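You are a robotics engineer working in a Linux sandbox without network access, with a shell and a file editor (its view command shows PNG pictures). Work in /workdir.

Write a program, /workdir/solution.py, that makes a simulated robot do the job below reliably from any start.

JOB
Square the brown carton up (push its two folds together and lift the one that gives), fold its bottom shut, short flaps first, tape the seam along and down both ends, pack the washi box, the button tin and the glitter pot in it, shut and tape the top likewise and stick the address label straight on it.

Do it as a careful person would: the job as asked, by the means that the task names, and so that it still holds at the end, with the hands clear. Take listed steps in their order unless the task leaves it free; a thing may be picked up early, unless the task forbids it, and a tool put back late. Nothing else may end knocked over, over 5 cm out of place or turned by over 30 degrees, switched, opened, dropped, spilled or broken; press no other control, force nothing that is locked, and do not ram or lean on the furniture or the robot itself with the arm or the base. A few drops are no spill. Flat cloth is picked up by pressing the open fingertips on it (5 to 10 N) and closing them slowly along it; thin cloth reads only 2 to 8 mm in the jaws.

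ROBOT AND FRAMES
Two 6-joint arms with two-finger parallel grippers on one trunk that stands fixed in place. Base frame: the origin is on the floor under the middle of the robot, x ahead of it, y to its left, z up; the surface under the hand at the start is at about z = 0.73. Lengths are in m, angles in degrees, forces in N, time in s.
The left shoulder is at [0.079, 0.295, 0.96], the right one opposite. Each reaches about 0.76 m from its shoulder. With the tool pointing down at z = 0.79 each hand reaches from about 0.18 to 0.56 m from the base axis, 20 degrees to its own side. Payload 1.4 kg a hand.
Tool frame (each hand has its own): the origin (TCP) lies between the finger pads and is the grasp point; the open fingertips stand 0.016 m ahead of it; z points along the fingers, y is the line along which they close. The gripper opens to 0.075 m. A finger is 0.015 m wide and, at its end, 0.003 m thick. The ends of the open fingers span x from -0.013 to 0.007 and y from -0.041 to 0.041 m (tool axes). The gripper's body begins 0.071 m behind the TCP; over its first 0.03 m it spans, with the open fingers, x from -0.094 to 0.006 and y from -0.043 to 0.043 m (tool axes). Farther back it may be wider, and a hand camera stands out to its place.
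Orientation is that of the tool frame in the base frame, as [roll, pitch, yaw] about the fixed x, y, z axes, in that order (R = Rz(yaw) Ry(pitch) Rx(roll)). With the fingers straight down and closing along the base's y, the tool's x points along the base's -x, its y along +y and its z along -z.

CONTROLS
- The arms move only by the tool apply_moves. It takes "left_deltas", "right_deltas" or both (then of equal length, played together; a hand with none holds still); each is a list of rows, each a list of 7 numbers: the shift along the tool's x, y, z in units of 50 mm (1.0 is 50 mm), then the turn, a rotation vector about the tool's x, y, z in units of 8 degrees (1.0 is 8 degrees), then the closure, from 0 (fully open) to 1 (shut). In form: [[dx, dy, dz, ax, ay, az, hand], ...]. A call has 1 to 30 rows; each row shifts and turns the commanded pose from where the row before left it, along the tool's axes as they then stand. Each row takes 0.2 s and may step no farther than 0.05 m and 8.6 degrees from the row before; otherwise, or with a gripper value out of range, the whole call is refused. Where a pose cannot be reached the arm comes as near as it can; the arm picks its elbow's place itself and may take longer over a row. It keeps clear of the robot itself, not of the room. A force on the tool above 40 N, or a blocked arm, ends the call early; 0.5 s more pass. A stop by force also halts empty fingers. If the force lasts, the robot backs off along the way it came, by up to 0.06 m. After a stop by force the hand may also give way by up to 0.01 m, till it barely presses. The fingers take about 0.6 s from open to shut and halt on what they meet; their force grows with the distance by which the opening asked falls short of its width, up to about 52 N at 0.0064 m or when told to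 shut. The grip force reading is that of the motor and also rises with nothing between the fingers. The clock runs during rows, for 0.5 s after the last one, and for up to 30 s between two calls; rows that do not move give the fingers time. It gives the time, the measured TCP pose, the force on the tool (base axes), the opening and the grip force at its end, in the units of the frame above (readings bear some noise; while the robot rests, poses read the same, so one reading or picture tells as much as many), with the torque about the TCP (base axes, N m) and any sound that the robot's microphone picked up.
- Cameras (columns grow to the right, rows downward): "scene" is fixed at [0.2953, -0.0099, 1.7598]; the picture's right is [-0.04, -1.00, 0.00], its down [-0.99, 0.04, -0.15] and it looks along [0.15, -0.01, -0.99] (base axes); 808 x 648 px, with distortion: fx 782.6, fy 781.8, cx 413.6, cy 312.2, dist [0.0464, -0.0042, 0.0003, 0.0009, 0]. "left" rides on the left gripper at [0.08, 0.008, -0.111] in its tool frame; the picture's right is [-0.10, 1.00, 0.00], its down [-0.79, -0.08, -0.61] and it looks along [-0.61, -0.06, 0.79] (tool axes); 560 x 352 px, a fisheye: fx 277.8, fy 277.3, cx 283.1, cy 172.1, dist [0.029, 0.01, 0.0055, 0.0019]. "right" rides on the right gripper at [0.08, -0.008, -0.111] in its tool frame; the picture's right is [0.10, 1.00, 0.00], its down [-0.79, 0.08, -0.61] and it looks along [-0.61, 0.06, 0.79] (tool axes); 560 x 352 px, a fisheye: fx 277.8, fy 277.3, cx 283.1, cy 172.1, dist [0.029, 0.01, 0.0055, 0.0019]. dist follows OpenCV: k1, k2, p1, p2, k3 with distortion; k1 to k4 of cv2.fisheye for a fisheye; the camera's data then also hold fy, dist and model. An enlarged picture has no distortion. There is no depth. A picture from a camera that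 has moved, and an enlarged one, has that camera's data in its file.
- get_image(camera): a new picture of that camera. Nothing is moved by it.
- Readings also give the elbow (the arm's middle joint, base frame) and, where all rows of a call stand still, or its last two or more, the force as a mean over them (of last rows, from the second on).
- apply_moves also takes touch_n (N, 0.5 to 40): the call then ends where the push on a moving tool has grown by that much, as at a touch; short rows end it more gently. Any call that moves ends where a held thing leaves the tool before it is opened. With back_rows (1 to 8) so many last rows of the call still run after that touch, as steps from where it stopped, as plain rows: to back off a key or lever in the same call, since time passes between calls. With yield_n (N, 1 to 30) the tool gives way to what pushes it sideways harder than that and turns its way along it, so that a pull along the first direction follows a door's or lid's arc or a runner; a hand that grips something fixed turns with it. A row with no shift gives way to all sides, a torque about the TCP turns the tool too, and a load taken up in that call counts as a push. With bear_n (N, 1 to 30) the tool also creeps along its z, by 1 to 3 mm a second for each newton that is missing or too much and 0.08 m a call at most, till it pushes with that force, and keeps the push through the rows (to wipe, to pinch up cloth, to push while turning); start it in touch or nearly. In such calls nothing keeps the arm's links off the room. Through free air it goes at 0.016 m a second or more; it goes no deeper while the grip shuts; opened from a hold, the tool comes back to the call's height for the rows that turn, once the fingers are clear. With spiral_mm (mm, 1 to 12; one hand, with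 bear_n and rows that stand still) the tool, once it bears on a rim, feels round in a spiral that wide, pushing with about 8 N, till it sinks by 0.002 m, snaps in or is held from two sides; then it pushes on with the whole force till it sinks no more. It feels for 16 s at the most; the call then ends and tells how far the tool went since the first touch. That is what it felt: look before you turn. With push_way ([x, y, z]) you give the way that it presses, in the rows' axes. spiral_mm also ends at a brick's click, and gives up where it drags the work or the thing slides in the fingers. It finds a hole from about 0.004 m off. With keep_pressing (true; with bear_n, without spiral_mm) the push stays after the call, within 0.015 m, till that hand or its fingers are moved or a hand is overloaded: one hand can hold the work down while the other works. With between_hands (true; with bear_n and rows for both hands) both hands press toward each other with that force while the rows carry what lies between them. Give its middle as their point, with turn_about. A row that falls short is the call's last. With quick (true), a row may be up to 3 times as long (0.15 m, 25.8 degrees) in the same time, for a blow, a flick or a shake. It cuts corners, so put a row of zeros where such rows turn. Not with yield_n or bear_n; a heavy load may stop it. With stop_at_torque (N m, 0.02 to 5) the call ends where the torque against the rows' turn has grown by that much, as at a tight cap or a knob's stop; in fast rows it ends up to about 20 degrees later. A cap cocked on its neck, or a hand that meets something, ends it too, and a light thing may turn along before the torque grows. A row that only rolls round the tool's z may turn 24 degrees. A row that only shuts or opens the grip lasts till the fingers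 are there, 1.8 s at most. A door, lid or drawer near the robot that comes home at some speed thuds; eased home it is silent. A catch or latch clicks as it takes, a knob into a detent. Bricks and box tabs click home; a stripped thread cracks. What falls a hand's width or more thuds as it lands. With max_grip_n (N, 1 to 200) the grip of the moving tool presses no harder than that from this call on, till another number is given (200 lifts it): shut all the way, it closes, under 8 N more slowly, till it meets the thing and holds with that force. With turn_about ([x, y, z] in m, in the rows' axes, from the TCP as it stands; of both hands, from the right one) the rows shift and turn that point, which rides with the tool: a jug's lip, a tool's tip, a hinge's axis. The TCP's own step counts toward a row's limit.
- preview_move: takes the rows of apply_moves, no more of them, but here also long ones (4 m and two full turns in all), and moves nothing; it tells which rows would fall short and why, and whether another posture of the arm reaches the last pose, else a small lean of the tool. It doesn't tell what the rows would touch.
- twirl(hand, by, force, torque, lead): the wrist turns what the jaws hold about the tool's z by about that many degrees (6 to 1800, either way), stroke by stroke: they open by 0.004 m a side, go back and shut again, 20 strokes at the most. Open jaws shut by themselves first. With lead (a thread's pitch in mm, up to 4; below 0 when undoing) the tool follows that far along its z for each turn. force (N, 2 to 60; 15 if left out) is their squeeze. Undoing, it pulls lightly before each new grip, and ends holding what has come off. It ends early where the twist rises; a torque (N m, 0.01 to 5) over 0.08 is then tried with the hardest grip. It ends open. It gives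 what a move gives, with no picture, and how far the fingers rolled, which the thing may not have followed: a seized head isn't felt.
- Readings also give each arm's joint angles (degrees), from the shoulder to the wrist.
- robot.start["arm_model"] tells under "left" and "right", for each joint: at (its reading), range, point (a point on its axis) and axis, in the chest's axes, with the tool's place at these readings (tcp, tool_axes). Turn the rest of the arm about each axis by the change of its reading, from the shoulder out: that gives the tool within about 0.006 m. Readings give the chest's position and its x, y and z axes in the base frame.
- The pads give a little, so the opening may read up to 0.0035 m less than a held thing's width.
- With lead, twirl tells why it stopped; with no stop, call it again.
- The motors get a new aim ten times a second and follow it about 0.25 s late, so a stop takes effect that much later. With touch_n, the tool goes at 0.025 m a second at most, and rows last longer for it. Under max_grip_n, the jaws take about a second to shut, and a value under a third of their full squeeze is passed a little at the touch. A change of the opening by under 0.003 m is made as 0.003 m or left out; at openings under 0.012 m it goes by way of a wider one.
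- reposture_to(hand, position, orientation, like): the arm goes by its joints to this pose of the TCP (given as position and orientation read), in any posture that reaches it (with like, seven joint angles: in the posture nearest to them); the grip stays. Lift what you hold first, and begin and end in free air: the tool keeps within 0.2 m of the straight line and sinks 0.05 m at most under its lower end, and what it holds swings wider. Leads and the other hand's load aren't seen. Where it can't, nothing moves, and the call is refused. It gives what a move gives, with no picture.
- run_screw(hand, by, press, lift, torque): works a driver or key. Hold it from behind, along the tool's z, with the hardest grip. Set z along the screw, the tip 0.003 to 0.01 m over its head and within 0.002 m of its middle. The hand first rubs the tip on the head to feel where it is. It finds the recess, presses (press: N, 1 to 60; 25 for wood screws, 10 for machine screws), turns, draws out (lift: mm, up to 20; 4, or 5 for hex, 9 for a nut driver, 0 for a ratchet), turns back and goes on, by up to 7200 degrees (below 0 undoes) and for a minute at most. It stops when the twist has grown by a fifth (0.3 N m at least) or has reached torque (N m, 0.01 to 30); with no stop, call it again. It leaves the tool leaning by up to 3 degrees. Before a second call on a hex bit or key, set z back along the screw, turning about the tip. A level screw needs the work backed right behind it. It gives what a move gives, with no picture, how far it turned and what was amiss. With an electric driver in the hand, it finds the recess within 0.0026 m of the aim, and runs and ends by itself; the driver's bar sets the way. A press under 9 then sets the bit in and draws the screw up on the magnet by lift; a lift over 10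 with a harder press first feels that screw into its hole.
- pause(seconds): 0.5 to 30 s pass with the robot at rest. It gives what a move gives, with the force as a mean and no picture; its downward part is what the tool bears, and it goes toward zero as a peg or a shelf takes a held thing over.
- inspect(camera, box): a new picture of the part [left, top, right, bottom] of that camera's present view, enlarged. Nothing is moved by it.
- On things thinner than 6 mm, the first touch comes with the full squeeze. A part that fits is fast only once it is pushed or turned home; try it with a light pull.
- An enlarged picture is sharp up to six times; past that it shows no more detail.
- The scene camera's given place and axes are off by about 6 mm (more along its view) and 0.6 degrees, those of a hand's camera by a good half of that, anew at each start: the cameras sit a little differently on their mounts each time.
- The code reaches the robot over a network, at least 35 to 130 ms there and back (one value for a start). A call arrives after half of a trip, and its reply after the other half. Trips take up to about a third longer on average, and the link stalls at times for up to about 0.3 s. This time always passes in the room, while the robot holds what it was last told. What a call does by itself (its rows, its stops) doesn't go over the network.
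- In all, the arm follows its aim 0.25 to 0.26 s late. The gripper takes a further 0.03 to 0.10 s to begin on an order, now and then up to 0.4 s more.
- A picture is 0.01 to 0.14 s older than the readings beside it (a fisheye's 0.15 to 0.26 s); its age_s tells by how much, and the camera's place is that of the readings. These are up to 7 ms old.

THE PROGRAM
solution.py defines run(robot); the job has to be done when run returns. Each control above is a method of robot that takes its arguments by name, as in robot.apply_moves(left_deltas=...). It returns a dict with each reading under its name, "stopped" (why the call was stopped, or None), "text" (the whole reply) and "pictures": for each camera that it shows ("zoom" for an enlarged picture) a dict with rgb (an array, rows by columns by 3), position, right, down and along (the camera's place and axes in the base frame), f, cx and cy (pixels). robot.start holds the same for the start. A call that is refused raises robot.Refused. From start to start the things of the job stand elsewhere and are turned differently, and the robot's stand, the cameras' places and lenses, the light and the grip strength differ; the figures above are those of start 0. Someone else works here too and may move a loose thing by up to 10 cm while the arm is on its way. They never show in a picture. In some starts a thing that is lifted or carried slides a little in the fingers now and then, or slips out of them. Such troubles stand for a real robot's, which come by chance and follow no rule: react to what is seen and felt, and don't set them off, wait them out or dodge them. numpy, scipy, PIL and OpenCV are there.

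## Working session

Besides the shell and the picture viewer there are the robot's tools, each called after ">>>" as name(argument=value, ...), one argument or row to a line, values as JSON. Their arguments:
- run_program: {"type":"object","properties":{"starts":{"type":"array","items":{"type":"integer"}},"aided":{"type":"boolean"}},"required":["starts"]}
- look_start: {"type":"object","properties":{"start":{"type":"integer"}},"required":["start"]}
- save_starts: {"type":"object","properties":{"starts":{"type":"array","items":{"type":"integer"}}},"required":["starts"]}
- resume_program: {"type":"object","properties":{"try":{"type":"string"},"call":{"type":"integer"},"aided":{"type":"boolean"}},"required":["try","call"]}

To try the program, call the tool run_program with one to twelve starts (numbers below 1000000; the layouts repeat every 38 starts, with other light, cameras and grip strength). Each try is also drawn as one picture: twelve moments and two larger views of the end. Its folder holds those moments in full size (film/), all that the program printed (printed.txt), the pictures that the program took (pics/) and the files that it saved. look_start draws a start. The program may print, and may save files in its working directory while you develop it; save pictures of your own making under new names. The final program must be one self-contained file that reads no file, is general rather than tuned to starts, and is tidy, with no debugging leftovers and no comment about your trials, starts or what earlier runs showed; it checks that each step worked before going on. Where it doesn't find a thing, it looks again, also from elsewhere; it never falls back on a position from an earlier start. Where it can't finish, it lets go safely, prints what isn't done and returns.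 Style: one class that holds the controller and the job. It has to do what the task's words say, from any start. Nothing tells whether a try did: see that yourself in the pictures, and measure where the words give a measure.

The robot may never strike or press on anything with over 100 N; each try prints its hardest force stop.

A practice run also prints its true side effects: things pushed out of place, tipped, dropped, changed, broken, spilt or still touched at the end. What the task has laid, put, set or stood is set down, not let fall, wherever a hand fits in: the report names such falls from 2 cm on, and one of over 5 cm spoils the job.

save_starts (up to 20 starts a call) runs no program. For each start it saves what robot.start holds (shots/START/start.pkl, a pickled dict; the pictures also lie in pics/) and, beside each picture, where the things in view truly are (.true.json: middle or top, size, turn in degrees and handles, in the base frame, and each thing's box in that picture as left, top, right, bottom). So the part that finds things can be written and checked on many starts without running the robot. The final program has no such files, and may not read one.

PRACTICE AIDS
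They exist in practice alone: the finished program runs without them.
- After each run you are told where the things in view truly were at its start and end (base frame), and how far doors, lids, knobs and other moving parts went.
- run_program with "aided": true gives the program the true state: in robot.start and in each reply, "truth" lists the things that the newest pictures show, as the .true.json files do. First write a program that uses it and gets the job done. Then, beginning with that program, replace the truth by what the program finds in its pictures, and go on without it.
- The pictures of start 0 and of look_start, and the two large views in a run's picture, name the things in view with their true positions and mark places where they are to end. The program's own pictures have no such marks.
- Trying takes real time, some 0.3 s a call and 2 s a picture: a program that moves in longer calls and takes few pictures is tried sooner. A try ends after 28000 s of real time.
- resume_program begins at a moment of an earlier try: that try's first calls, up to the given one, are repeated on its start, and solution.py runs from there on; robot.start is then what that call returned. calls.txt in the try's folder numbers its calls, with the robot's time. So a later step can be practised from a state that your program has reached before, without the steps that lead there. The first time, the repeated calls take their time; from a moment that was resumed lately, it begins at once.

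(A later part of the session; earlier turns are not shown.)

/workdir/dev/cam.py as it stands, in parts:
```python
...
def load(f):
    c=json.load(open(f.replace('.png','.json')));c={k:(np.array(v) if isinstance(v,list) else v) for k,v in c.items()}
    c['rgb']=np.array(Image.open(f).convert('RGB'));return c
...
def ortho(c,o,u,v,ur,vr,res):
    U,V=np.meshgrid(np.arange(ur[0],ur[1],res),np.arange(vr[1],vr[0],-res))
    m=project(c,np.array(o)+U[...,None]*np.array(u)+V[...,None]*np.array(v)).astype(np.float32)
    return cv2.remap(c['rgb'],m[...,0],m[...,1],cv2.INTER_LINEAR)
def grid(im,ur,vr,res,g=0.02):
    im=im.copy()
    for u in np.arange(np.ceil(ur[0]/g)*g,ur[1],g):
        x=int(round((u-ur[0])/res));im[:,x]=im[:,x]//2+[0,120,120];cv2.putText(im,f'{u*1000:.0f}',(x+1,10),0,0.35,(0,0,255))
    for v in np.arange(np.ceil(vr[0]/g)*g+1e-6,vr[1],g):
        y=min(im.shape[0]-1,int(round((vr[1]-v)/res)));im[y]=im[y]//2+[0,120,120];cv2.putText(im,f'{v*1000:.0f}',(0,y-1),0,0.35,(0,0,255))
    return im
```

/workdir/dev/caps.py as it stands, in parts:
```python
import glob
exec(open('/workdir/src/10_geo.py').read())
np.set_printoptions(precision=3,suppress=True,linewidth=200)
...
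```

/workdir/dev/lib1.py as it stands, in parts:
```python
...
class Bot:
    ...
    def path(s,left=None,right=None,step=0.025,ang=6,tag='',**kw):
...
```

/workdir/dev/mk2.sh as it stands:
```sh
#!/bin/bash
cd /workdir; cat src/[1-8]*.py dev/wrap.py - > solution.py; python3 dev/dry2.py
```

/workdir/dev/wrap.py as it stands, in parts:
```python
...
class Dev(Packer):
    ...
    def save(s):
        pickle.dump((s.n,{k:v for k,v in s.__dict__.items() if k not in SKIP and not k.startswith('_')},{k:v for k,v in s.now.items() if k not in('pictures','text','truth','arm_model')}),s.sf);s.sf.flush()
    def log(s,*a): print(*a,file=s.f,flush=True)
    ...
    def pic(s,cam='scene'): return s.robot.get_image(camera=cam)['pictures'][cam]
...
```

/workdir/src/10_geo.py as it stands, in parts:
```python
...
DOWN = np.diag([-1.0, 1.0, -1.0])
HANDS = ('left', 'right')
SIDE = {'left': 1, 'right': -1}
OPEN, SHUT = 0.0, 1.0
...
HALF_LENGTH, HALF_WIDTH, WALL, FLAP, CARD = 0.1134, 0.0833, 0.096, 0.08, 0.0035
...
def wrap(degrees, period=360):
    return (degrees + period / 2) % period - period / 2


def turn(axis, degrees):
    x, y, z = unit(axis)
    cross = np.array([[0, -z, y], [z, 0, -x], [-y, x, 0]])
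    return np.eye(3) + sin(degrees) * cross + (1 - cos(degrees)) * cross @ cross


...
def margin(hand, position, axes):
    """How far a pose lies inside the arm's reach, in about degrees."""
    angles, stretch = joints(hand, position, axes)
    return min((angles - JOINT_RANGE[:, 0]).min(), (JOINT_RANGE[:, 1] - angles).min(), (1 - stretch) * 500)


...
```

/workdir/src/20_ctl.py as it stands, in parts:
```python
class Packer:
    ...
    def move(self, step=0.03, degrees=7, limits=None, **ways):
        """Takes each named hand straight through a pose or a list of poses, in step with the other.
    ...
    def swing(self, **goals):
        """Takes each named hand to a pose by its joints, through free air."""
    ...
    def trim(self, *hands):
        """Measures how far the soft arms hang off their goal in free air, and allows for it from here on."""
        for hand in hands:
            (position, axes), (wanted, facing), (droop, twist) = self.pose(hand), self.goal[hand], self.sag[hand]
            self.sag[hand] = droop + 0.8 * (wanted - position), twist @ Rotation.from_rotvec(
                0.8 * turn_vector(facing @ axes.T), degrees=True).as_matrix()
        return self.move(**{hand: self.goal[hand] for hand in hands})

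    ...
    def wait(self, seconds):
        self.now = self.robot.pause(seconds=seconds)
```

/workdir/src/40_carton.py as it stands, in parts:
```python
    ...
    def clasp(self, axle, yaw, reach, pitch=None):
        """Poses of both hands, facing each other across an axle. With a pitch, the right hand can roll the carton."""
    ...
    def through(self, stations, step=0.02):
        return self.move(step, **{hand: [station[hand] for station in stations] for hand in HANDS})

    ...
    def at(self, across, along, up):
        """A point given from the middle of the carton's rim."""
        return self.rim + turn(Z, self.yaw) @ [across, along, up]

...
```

```bash
cd /workdir; cat >> dev/wrap.py <<'E'
    def roll_log(s):
        t=s.truth['brown carton'];w=[s.truth[f'brown carton {k} wall'] for k in('left','right','back')]
        s.log('      ROLL',[(round(np.degrees(np.arctan2(*np.array(q['axis'])[[0,2]]))),q['centre']) for q in w],t['centre'],t['tilt'])
E
dev/mk2.sh <<'E'
def run(robot):
    b=Dev(robot,66,191);b.watch=False
    def st(axle,yaw,reach,force):
        c=b.clasp(axle,yaw,reach)
        return {h:(*c[h],-SIDE[h]*force*turn(Z,yaw)@Y) for h in HANDS}
    axle=b.at(-0.02,0,-0.079);yaw=b.yaw
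    b.closure.update(left=SHUT,right=SHUT)
    b.swing(**b.clasp(axle+0.13*Z,yaw,HALF_LENGTH+0.05))
    b.move(**b.clasp(axle,yaw,HALF_LENGTH+0.03));b.trim(*HANDS)
    b.through([st(axle,yaw,HALF_LENGTH,0),st(axle,yaw,HALF_LENGTH,12)],0.01);b.roll_log()
    for dz in (0.015,0.03,0.045,0.06,0.075):
        b.move(0.008,**st(axle+dz*Z,yaw,HALF_LENGTH,12));b.roll_log()
    b.wait(2);b.pic();b.roll_log()
    for dz in (0.04,0.02,0.0,-0.018):
        b.move(0.008,**st(axle+dz*Z,yaw,HALF_LENGTH,12));b.roll_log()
    b.move(0.012,**st(axle-0.018*Z,yaw,HALF_LENGTH+0.035,0));b.roll_log()
    b.move(**st(axle+0.13*Z,yaw,HALF_LENGTH+0.05,0));b.roll_log()
E
```

```text
dry ok 15 calls 20 s
```

>>> resume_program(
  try="066_start22",
  call=191,
  aided=true,
)

```text
start 22: the program ran to its end; ended at 415 s after 17 calls; force stops 0; side effects: none; picture: runs/068_start22/film.png
truly, at the start (base frame, m): brown carton middle [0.484, -0.094, 0.732], turned -91.0 degrees; washi box middle [0.57, 0.227, 0.75], turned -108.0 degrees; brown carton inside top [0.442, -0.094, 0.813], turned -91.0 degrees; button tin middle [0.664, 0.248, 0.752], turned -95.0 degrees; glitter pot middle [0.641, 0.162, 0.761], turned -105.0 degrees; address label middle [0.765, 0.175, 0.811], turned -105.0 degrees; brown carton left bottom flap middle [0.4, -0.063, 0.738], turned to 0.0 degrees (shut 90.0, open 0.0); brown carton front bottom flap middle [0.395, -0.093, 0.732], turned to 0.0 degrees (shut 90.0, open 0.0); brown carton back bottom flap middle [0.393, -0.253, 0.741], turned to 0.0 degrees (shut 90.0, open 0.0); brown carton left wall middle [0.485, -0.064, 0.738], turned to 2.0 degrees (shut 90.0, open 0.0); brown carton back wall middle [0.482, -0.254,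 0.741], turned to 178.0 degrees (shut 90.0, open 0.0); brown carton left top flap middle [0.57, -0.065, 0.738], turned to 0.0 degrees (shut 90.0, open 0.0); brown carton front top flap middle [0.573, -0.095, 0.732], turned to 0.0 degrees (shut 90.0, open 0.0); brown carton back top flap middle [0.571, -0.255, 0.741], turned to 0.0 degrees (shut 90.0, open 0.0)
truly, at the end (base frame, m): brown carton middle [0.392, -0.147, 0.78], turned 91.0 degrees; washi box middle [0.57, 0.227, 0.75], turned -108.0 degrees; brown carton inside top [0.474, -0.146, 0.738], turned 91.0 degrees; button tin middle [0.664, 0.248, 0.752], turned -95.0 degrees; glitter pot middle [0.641, 0.162, 0.761], turned -105.0 degrees; address label middle [0.765, 0.175, 0.811], turned -105.0 degrees; brown carton left top flap middle [0.476, -0.258, 0.865], turned to 0.0 degrees (shut 90.0, open 0.0); brown carton right top flap middle [0.472, -0.035, 0.865], turned to -0.0 degrees (shut 90.0, open 0.0); brown carton front top flap middle [0.393, -0.147, 0.869], turned to 1.1 degrees (shut 90.0, open 0.0); brown carton left wall middle [0.476, -0.258, 0.78], turned to 90.1 degrees (shut 90.0, open 0.0); brown carton right wall middle [0.473, -0.035, 0.78], turned to 90.1 degrees (shut 90.0, open 0.0); brown carton back top flap middle [0.557, -0.145, 0.869], turned to -1.0 degrees (shut 90.0, open 0.0); brown carton left bottom flap middle [0.476, -0.218, 0.736], turned to 90.0 degrees (shut 90.0, open 0.0); brown carton right bottom flap middle [0.473, -0.075, 0.736], turned to 90.0 degrees (shut 90.0, open 0.0); brown carton back wall middle [0.556, -0.145, 0.78], turned to 89.9 degrees (shut 90.0, open 0.0); brown carton front bottom flap middle [0.433, -0.147, 0.732], turned to 90.3 degrees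 (shut 90.0, open 0.0)
truly, parts that move: brown carton left bottom flap turns from 90 (shut) to 0 (open) degrees: 0 at the start, 0 to 90 on the way, 90 at the end; brown carton front bottom flap turns from 90 (shut) to 0 (open) degrees: 0 at the start, 0 to 90.3 on the way, 90.3 at the end; brown carton back bottom flap turns from 90 (shut) to 0 (open) degrees: 0 at the start, 0 to 90.3 on the way, 90.3 at the end; brown carton left wall turns from 90 (shut) to 0 (open) degrees: 2 at the start, 2 to 90.1 on the way, 90.1 at the end; brown carton back wall turns from 90 (shut) to 0 (open) degrees: 178 at the start, 89.9 to 178 on the way, 89.9 at the end; brown carton left top flap turns from 90 (shut) to 0 (open) degrees: 0 at the start, 0 to 0 on the way, 0 at the end; brown carton front top flap turns from 90 (shut) to 0 (open) degrees: 0 at the start, 0 to 1.1 on the way, 1.1 at the end; brown carton back top flap turns from 90 (shut) to 0 (open) degrees: 0 at the start, -1 to 0 on the way, -1 at the end
```

```bash
cd /workdir; dev/lg 70 220
```

```text
runs/068_start22
192 394 run:sw l [389 12 960] e [-4 6 -2] [2 0 -1] F [0 0 2] o 0 m 61 
192 394 run:sw r [470 -313 957] e [-2 -3 -5] [-1 0 1] F [-5 1 -1] o 0 m 22 
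193 396 run:mo l [389 -11 830] e [-9 1 -2] [1 1 -1] F [0 0 2] o 0 m 57 
193 396 run:mo r [465 -292 831] e [-3 -1 -1] [0 1 0] F [0 0 1] o 0 m 44 
194 397 run:tr l [400 -14 832] e [2 -1 0] [0 0 0] F [-2 2 1] o 0 m 57 
194 397 run:tr r [470 -292 830] e [2 -1 -2] [0 0 0] F [2 -1 0] o 0 m 43 
195 398 through:mo l [408 -45 836] e [2 -4 4] [-1 -1 -1] F [1 9 2] o 0 m 60 
195 398 through:mo r [463 -258 829] e [3 3 -3] [0 -1 1] F [5 -10 0] o 0 m 38 
 ROLL [(0, [0.484, -0.252, 0.859]), (0, [0.423, -0.037, 0.859]), (0, [0.375, -0.167, 0.859])] [0.532, -0.122, 0.859] 90
196 400 run:mo l [406 -46 846] e [1 -4 -1] [-1 -1 0] F [-2 8 -4] o 0 m 60 
196 400 run:mo r [466 -258 843] e [6 4 -4] [1 -2 1] F [3 -7 -3] o 0 m 38 
 ROLL [(5, [0.489, -0.25, 0.87]), (5, [0.423, -0.036, 0.866]), (5, [0.378, -0.167, 0.876])] [0.534, -0.119, 0.86] 85
197 400 run:mo l [406 -45 860] e [1 -4 -2] [-1 -1 0] F [-2 7 -3] o 0 m 60 
197 400 run:mo r [466 -258 858] e [6 4 -4] [1 -2 1] F [3 -7 -2] o 0 m 38 
 ROLL [(15, [0.493, -0.249, 0.88]), (15, [0.427, -0.035, 0.876]), (15, [0.385, -0.165, 0.9])] [0.536, -0.119, 0.856] 75
198 401 run:mo l [406 -45 875] e [1 -4 -2] [-1 -1 0] F [-2 9 -5] o 0 m 60 
198 401 run:mo r [466 -258 873] e [6 4 -4] [1 -2 1] F [3 -8 -3] o 0 m 38 
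 ROLL [(29, [0.498, -0.248, 0.885]), (29, [0.432, -0.034, 0.883]), (29, [0.397, -0.161, 0.925])] [0.533, -0.12, 0.842] 60
199 402 run:mo l [406 -46 888] e [1 -4 -4] [-1 0 -1] F [-2 7 -5] o 0 m 60 
199 402 run:mo r [468 -258 889] e [8 4 -3] [1 -2 1] F [3 -8 -2] o 0 m 38 
 ROLL [(169, [0.438, -0.266, 0.853]), (169, [0.385, -0.049, 0.844]), (169, [0.49, -0.138, 0.864])] [0.334, -0.177, 0.833] 79
200 403 run:mo l [406 -45 904] e [1 -3 -3] [-1 0 -1] F [-1 8 -4] o 0 m 60 
200 403 run:mo r [468 -258 903] e [8 4 -4] [1 -2 1] F [3 -8 -2] o 0 m 38 
 ROLL [(128, [0.468, -0.258, 0.857]), (128, [0.413, -0.041, 0.855]), (128, [0.488, -0.137, 0.921])] [0.393, -0.162, 0.791] 37
201 pause 2
202 get_image scene
 ROLL [(134, [0.462, -0.259, 0.857]), (134, [0.407, -0.042, 0.854]), (134, [0.489, -0.136, 0.915])] [0.38, -0.164, 0.796] 43
203 408 run:mo l [403 -43 873] e [-3 -1 1] [0 1 0] F [-1 6 2] o 0 m 60 
203 408 run:mo r [463 -255 873] e [3 7 1] [1 -1 1] F [2 -7 2] o 0 m 38 
 ROLL [(133, [0.46, -0.257, 0.829]), (133, [0.405, -0.04, 0.824]), (133, [0.486, -0.134, 0.887])] [0.379, -0.163, 0.766] 42
204 409 run:mo l [406 -44 856] e [1 -3 4] [-1 0 0] F [-2 8 6] o 0 m 60 
204 409 run:mo r [470 -255 857] e [10 6 5] [1 -3 0] F [2 -8 4] o 0 m 38 
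 ROLL [(136, [0.467, -0.257, 0.823]), (136, [0.411, -0.04, 0.823]), (136, [0.495, -0.134, 0.881])] [0.383, -0.163, 0.765] 45
205 410 run:mo l [406 -44 834] e [1 -2 2] [-1 0 0] F [-2 9 5] o 0 m 60 
205 410 run:mo r [470 -255 837] e [10 7 5] [2 -3 0] F [2 -8 3] o 0 m 38 
 ROLL [(138, [0.47, -0.255, 0.822]), (138, [0.414, -0.039, 0.822]), (138, [0.5, -0.132, 0.877])] [0.384, -0.162, 0.766] 47
206 411 run:mo l [407 -44 819] e [2 -3 5] [-1 0 0] F [-2 11 7] o 0 m 60 
206 411 run:mo r [470 -255 818] e [10 7 4] [2 -3 1] F [2 -8 4] o 0 m 38 
 ROLL [(142, [0.475, -0.254, 0.82]), (142, [0.419, -0.038, 0.82]), (142, [0.508, -0.13, 0.872])] [0.385, -0.162, 0.768] 51
207 413 run:mo l [402 -12 813] e [5 -4 -1] [-1 -1 1] F [4 -2 -2] o 0 m 56 
207 413 run:mo r [475 -294 815] e [6 2 1] [1 -1 0] F [-4 3 1] o 0 m 43 
 ROLL [(180, [0.476, -0.258, 0.78]), (180, [0.473, -0.035, 0.78]), (180, [0.556, -0.145, 0.78])] [0.392, -0.147, 0.78] 90
208 414 run:mo l [405 1 960] e [12 -5 -2] [-1 -2 1] F [-1 -1 -3] o 0 m 63 
208 414 run:mo r [482 -310 958] e [10 1 -4] [0 -1 0] F [0 0 -1] o 0 m 22 
 ROLL [(180, [0.476, -0.258, 0.78]), (180, [0.473, -0.035, 0.78]), (180, [0.556, -0.145, 0.78])] [0.392, -0.147, 0.78] 90
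```

```bash
cd /workdir; cat dev/caps.py; cat dev/lay.py | head -30; cat > tmp/reach.py <<'E'
import json,numpy as np
exec(open('/workdir/src/10_geo.py').read())
for s in range(38):
    T={t['name']:t for t in json.load(open(f'/workdir/shots/{s}/pics/000_scene.true.json'))['things']}
    out=[]
    for n in('washi box','button tin','glitter pot','address label'):
        t=T.get(n)
        if not t: out.append('none');continue
        c=np.array(t['centre']);best=None
        yaws=[t['yaw'],t['yaw']+180] if n=='washi box' else range(0,360,15)
        for yaw in yaws:
            for lean in range(-70,71,5):
                for side in ((0,10,-10,20,-20) if n=='washi box' else (0,)):
                    A=turn(Z,yaw)@turn(Y,-lean)@turn(X,side)@DOWN
                    if margin('left',c,A)>4 and margin('left',c+0.06*Z,A)>1:
                        cost=abs(lean)+5*abs(side)
                        if best is None or cost<best[0]: best=cost,round(wrap(yaw)),lean,side
        out.append(f"({c[0]:.2f},{c[1]:.2f}) r{np.hypot(c[0]-.06,c[1]-.3):.2f} "+(f"yaw{t['yaw']:.0f} " if n in('washi box','address label') else '')+(str(best[1:]).replace(' ','') if best and n!='address label' else ''))
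    print(s,' | '.join(out))
print(T['washi box'],T['button tin'],T['glitter pot'],T['address label'],list(T))
E
python3 tmp/reach.py
```

```text
import glob
exec(open('/workdir/src/10_geo.py').read())
np.set_printoptions(precision=3,suppress=True,linewidth=200)
def seg(a,b,r,n=8): return [(a+(b-a)*k/n,r) for k in range(n+1)]
def hand_pts(p,R,g=1):
    w=0.0375*(1-g);S=[]
    for m in(1,-1):
        t=np.array([0,m*(w+0.002),0.012])
        S+=seg(t,np.array([0,m*(w+0.012),-0.06]),0.008,4)+seg(t,np.array([-0.086,m*(w+0.012),-0.064]),0.008,6)
        S+=seg(np.array([-0.008,m*0.03,-0.085]),np.array([-0.08,m*0.03,-0.085]),0.016,3)
    S+=seg(np.array([-0.044,0,-0.1]),np.array([-0.044,0,-0.166]),0.04,2)+seg(np.array([0,0,-0.125]),np.array([0.07,0,-0.12]),0.008,4)+[(np.array([0.088,0,-0.12]),0.02)]
    return [(p+R@c,r) for c,r in S]
def arm_pts(h,p,R,g=1):
    q=np.radians(joints(h,p,R)[0]);m=1 if h=='right' else -1;A=turn(Z,np.degrees(m*q[0]));S=np.array([0.06,-0.3*m,0.96])
    j2=S+A@[0.02,0,0];el=j2+A@[0.264*np.sin(q[1]),0,0.264*np.cos(q[1])];e=q[1]+q[2]-0.24018
    j4=el+A@[0.25224*np.sin(e),0,0.25224*np.cos(e)];j5=p-0.1664*R[:,2]-0.044*R[:,0]
    return seg(j2,el,0.045)+seg(el,j4,0.042)+seg(j4,j5,0.042,2)+hand_pts(p,R,g)
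def grasp_R(beta,rev): return turn(Y,-beta)@(turn(Z,180) if rev else np.eye(3))@DOWN
def gun_tool(roller,s,phi,beta=20,rev=1,ug=0.035,tilt=0):
    u=-cos(phi)*Z-sin(phi)*s;v=-cos(phi)*s+sin(phi)*Z;G=turn(s,tilt)@np.column_stack([u,v,np.cross(u,v)])
    return roller+G@(np.array([ug,0,0])-ROLLER),G@grasp_R(beta,rev)
def gun_pts(p,R,beta=20,rev=1,ug=0.035):
    G=R@grasp_R(beta,rev).T;o=p-G@[ug,0,0]
    S=seg(np.array([-0.05,0,0]),np.array([0.06,0,0]),0.02,5)+[(np.array([0.126+0.03*np.cos(k),0.027+0.03*np.sin(k),0]),0.03) for k in np.arange(8)*np.pi/4]+seg(np.array([0.17,0,0]),ROLLER,0.024,3)
    return [(o+G@c,r) for c,r in S]
def gap(A,B):
    a=np.array([c for c,r in A]);b=np.array([c for c,r in B])
    return (np.linalg.norm(a[:,None]-b[None],axis=2)-np.array([r for c,r in A])[:,None]-np.array([r for c,r in B])[None]).min()
def lean(h,phi,t,cam,yaw=0):
    C=turn(Z,yaw);n=C@Y*(1 if h=='right' else -1);m=C@turn(Y,phi)@X
    return axes_from(cos(t)*n+sin(t)*m,cam*(sin(t)*n-cos(t)*m))
import json,glob,numpy as np,cv2,pickle,sys
sys.path.insert(0,'/workdir/dev')
from cam import *
ims=[]
for s in range(38):
    c=load(f'/workdir/shots/{s}/pics/000_scene.png')
    T={}
    for k in('scene','left','right'):
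        for t in json.load(open(f'/workdir/shots/{s}/pics/000_{k}.true.json'))['things']: T[t['name']]=t
    res=0.005
    im=ortho(c,[0,0,0.745],[0,-1,0],[1,0,0],(-0.45,0.8),(0.15,0.85),res)
    im=np.clip(im*(140/np.median(im[im.sum(2)>0])),0,255).astype(np.uint8)
    px=lambda p:(int((-p[1]+0.45)/res),int((0.85-p[0])/res))
    def rect(c,yaw,u,v,col):
        a=np.radians(yaw);e=np.array([np.cos(a),np.sin(a)]);f=np.array([-e[1],e[0]])
        cv2.polylines(im,[np.array([px(np.array(c[:2])+e*i+f*j) for i,j in((u[0],v[0]),(u[1],v[0]),(u[1],v[1]),(u[0],v[1]))])],True,col)
    for n,t in T.items():
        if n=='brown carton': rect(t['centre'],t['yaw'],(-0.11,0.27),(-0.128,0.128),(0,255,0))
        elif n in('washi box','button tin','glitter pot','label feeder','red tape gun'): rect(t['centre'],t['yaw'],(-t['size'][0]/2,t['size'][0]/2),(-t['size'][1]/2,t['size'][1]/2),(0,0,255))
    cv2.putText(im,str(s),(2,12),0,0.45,(255,255,0));ims.append(im)
ims+=[ims[0]*0]*4
Image.fromarray(np.vstack([np.hstack(ims[i:i+6]) for i in range(0,42,6)])).save('/workdir/tmp/m.png')
0 (0.39,0.16) r0.35 yaw-55 (-55,0,0) | (0.43,0.25) r0.37 (0,0,0) | (0.48,0.18) r0.44 (0,0,0) | (0.55,0.28) r0.49 yaw-52 
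1 (0.51,0.15) r0.47 yaw65 (65,0,0) | (0.41,0.14) r0.38 (0,0,0) | (0.45,0.23) r0.39 (0,0,0) | (0.32,0.23) r0.27 yaw68 
2 (0.45,0.09) r0.44 yaw-80 (-80,0,0) | (0.52,0.15) r0.49 (15,0,0) | (0.54,0.07) r0.54 (90,0,0) | (0.65,0.14) r0.61 yaw-77 
3 (0.68,0.23) r0.62 yaw132 (-48,45,0) | (0.65,0.14) r0.61 (0,35,0) | (0.59,0.21) r0.54 (105,0,0) | (0.54,0.09) r0.52 yaw135 
4 (0.67,0.05) r0.66 yaw78  | (0.58,0.01) r0.59 (0,30,0) | (0.60,0.10) r0.57 (0,25,0) | (0.47,0.08) r0.47 yaw81 
5 (0.31,0.07) r0.34 yaw-56 (-56,0,0) | (0.35,0.16) r0.33 (0,0,0) | (0.41,0.08) r0.41 (0,0,0) | (0.47,0.19) r0.43 yaw-53 
6 (0.49,0.07) r0.49 yaw1 (1,0,0) | (0.44,0.15) r0.41 (0,0,0) | (0.53,0.16) r0.49 (30,0,0) | (0.47,0.27) r0.42 yaw4 
7 (0.45,-0.01) r0.50 yaw-28 (-28,5,0) | (0.45,0.09) r0.44 (0,0,0) | (0.53,0.05) r0.53 (90,0,0) | (0.54,0.17) r0.50 yaw-25 
8 (0.40,0.23) r0.34 yaw-104 (-104,0,0) | (0.49,0.25) r0.43 (0,0,0) | (0.47,0.17) r0.43 (0,0,0) | (0.59,0.19) r0.55 yaw-101 
9 (0.44,0.18) r0.40 yaw-113 (-113,0,0) | (0.54,0.20) r0.49 (15,0,0) | (0.51,0.11) r0.48 (0,0,0) | (0.63,0.12) r0.60 yaw-110 
10 (0.59,0.15) r0.55 yaw2 (2,20,0) | (0.54,0.23) r0.49 (15,0,0) | (0.63,0.24) r0.57 (0,25,0) | (0.57,0.35) r0.52 yaw5 
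11 (0.51,0.12) r0.48 yaw35 (35,0,0) | (0.42,0.16) r0.38 (0,0,0) | (0.49,0.21) r0.44 (0,0,0) | (0.38,0.28) r0.32 yaw38 
12 (0.48,0.25) r0.42 yaw-173 (7,0,0) | (0.54,0.17) r0.49 (30,0,0) | (0.45,0.16) r0.41 (0,0,0) | (0.51,0.05) r0.51 yaw-170 
13 (0.44,0.07) r0.44 yaw-70 (-70,0,0) | (0.50,0.15) r0.47 (0,0,0) | (0.54,0.07) r0.53 (90,0,0) | (0.63,0.15) r0.59 yaw-67 
14 (0.44,0.10) r0.43 yaw-79 (-79,0,0) | (0.51,0.16) r0.47 (0,0,0) | (0.53,0.07) r0.52 (75,0,0) | (0.64,0.14) r0.60 yaw-76 
15 (0.46,0.10) r0.45 yaw-81 (-81,0,0) | (0.54,0.16) r0.49 (30,0,0) | (0.55,0.07) r0.54 (90,-5,0) | (0.66,0.14) r0.62 yaw-78 
16 (0.35,0.21) r0.30 yaw-100 (-100,0,0) | (0.44,0.24) r0.38 (0,0,0) | (0.43,0.15) r0.39 (0,0,0) | (0.55,0.18) r0.50 yaw-97 
17 (0.32,0.13) r0.31 yaw-73 (-73,0,0) | (0.38,0.20) r0.34 (0,0,0) | (0.41,0.11) r0.40 (0,0,0) | (0.51,0.20) r0.46 yaw-70 
18 (0.48,0.31) r0.42 yaw-162 (18,0,0) | (0.55,0.25) r0.50 (45,0,0) | (0.47,0.22) r0.42 (0,0,0) | (0.55,0.12) r0.52 yaw-159 
19 (0.45,0.26) r0.39 yaw-157 (23,0,0) | (0.53,0.20) r0.48 (0,0,0) | (0.45,0.17) r0.41 (0,0,0) | (0.54,0.08) r0.53 yaw-154 
20 (0.43,0.30) r0.38 yaw-173 (7,0,0) | (0.49,0.23) r0.44 (0,0,0) | (0.41,0.21) r0.36 (0,0,0) | (0.47,0.11) r0.45 yaw-170 
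21 (0.51,0.15) r0.48 yaw110 (-70,0,0) | (0.45,0.07) r0.45 (0,0,0) | (0.42,0.16) r0.39 (0,0,0) | (0.33,0.07) r0.35 yaw113 
22 (0.57,0.23) r0.52 yaw-108 (-108,0,0) | (0.66,0.25) r0.61 (0,30,0) | (0.64,0.16) r0.60 (0,30,0) | (0.77,0.17) r0.72 yaw-105 
23 (0.74,0.17) r0.70 yaw117 (-63,60,20) | (0.69,0.09) r0.67 (-30,45,0) | (0.65,0.17) r0.60 (0,30,0) | (0.57,0.07) r0.56 yaw120 
24 (0.67,0.05) r0.66 yaw57  | (0.58,0.06) r0.57 (90,-20,0) | (0.62,0.14) r0.58 (0,25,0) | (0.50,0.15) r0.46 yaw60 
25 (0.42,0.29) r0.36 yaw-134 (46,0,0) | (0.51,0.27) r0.45 (0,0,0) | (0.45,0.20) r0.41 (0,0,0) | (0.57,0.15) r0.53 yaw-131 
26 (0.59,0.41) r0.54 yaw169 (-11,15,0) | (0.62,0.32) r0.56 (120,-10,0) | (0.53,0.33) r0.47 (0,0,0) | (0.56,0.20) r0.51 yaw172 
27 (0.71,0.14) r0.67 yaw107 (-73,70,10) | (0.65,0.07) r0.63 (-15,35,0) | (0.61,0.15) r0.57 (105,-20,0) | (0.52,0.07) r0.52 yaw110 
28 (0.66,0.10) r0.63 yaw71  | (0.56,0.08) r0.55 (90,-5,0) | (0.59,0.17) r0.54 (105,-5,0) | (0.46,0.16) r0.43 yaw74 
29 (0.42,0.31) r0.36 yaw-168 (12,0,0) | (0.48,0.24) r0.43 (0,0,0) | (0.40,0.22) r0.35 (0,0,0) | (0.47,0.12) r0.45 yaw-165 
30 (0.62,0.29) r0.56 yaw108 (108,-35,0) | (0.56,0.22) r0.51 (60,0,0) | (0.53,0.30) r0.47 (0,0,0) | (0.44,0.22) r0.39 yaw111 
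31 (0.49,0.27) r0.43 yaw-178 (2,0,0) | (0.54,0.19) r0.50 (45,0,0) | (0.45,0.18) r0.41 (0,0,0) | (0.51,0.07) r0.51 yaw-175 
32 (0.52,0.32) r0.46 yaw-168 (12,0,0) | (0.59,0.25) r0.53 (105,0,0) | (0.50,0.23) r0.45 (0,0,0) | (0.58,0.12) r0.55 yaw-165 
33 (0.67,0.28) r0.61 yaw117 (-63,60,0) | (0.62,0.20) r0.57 (105,-20,0) | (0.58,0.27) r0.52 (90,0,0) | (0.50,0.18) r0.45 yaw120 
34 (0.61,0.15) r0.58 yaw87 (87,0,-10) | (0.53,0.10) r0.51 (60,0,0) | (0.53,0.19) r0.48 (0,0,0) | (0.41,0.15) r0.38 yaw90 
35 (0.67,0.21) r0.62 yaw91 (91,-5,-20) | (0.59,0.16) r0.55 (105,-10,0) | (0.58,0.25) r0.53 (90,0,0) | (0.47,0.19) r0.42 yaw94 
36 (0.34,0.21) r0.29 yaw-95 (-95,0,0) | (0.43,0.25) r0.37 (0,0,0) | (0.42,0.16) r0.39 (0,0,0) | (0.54,0.20) r0.49 yaw-92 
37 (0.45,0.18) r0.41 yaw-15 (-15,0,0) | (0.43,0.27) r0.37 (0,0,0) | (0.51,0.25) r0.46 (0,0,0) | (0.49,0.37) r0.44 yaw-12 
{'name': 'washi box', 'centre': [0.453, 0.176, 0.75], 'size': [0.1, 0.046, 0.028], 'yaw': -15.0, 'tilt': 0, 'foot_top_z': [0.736, 0.764]} {'name': 'button tin', 'centre': [0.426, 0.269, 0.752], 'size': [0.052, 0.052, 0.032], 'yaw': -2.0, 'tilt': 0, 'foot_top_z': [0.736, 0.768]} {'name': 'glitter pot', 'centre': [0.514, 0.251, 0.761], 'size': [0.042, 0.042, 0.05], 'yaw': -12.0, 'tilt': 0, 'foot_top_z': [0.736, 0.786], 'box': [361, 176, 378, 206]} {'name': 'address label', 'centre': [0.493, 0.374, 0.811], 'size': [0.076, 0.114, 0.0], 'yaw': -12.0, 'tilt': 0, 'foot_top_z': [0.81, 0.812], 'box': [282, 117, 302, 127]} ['brown carton', 'washi box', 'brown carton inside', 'button tin', 'glitter pot', 'address label', 'brown carton front bottom flap', 'brown carton left bottom flap', 'brown carton back bottom flap', 'brown carton left wall', 'card mat', 'brown carton right bottom flap', 'brown carton back wall', 'label feeder',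 'brown carton right wall', 'brown carton left top flap']
```

```bash
cd /workdir; python3 - <<'E'
import json,numpy as np
exec(open('/workdir/src/10_geo.py').read())
for s in (0,4,12,22,23,27,33,37):
    T={}
    for k in('scene','left','right'):
        for t in json.load(open(f'/workdir/shots/{s}/pics/000_{k}.true.json'))['things']: T[t['name']]=t
    f=T['label feeder'];F=turn(Z,f['yaw'])
    print(s,f['centre'],f['yaw'],f['size'],f['foot_top_z'],[(n[:5],np.round((np.array(T[n]['centre'])-f['centre'])@F*1000).astype(int).tolist()[:2],round(wrap(T[n]['yaw']-f['yaw']))) for n in('address label','washi box','button tin','glitter pot','card mat') if n in T],T['card mat']['size'],[n for n in T if 'carton' not in n] if s==0 else '')
E
python3 - <<'E'
import sys;sys.path.insert(0,'/workdir/dev')
from cam import *
ims=[]
for s in(4,23,27,12,21,24):
    c=load(f'/workdir/shots/{s}/pics/000_scene.png')
    im=ortho(c,[0,0,0.75],[0,-1,0],[1,0,0],(-0.45,0.45),(0.15,0.87),0.002);ims.append(grid(im,(-0.45,0.45),(0.15,0.87),0.002,0.1))
Image.fromarray(np.vstack([np.hstack(ims[:3]),np.hstack(ims[3:])])).save('/workdir/tmp/m.png')
E
```

```text
0 [0.566, 0.301, 0.773] -52.0 [0.12, 0.118, 0.075] [0.736, 0.811] [('addre', [0, -26], 0), ('washi', [0, -228], -3), ('butto', [-45, -142], 10), ('glitt', [45, -143], 0), ('card ', [0, -98], 0)] [0.17, 0.32, 0.006] ['washi box', 'button tin', 'glitter pot', 'address label', 'card mat', 'label feeder']
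4 [0.448, 0.082, 0.773] 81.0 [0.12, 0.118, 0.075] [0.736, 0.811] [('addre', [0, -26], 0), ('washi', [0, -228], -3), ('butto', [-45, -143], 10), ('glitt', [45, -143], 0), ('card ', [0, -98], 0)] [0.17, 0.32, 0.006] 
12 [0.515, 0.027, 0.773] -170.0 [0.12, 0.118, 0.075] [0.736, 0.811] [('addre', [0, -25], 0), ('washi', [-1, -227], -3), ('butto', [-46, -142], 10), ('glitt', [44, -143], 0), ('card ', [-1, -97], 0)] [0.17, 0.32, 0.006] Traceback (most recent call last):
  File "<stdin>", line 7, in <module>
KeyError: 'label feeder'
```

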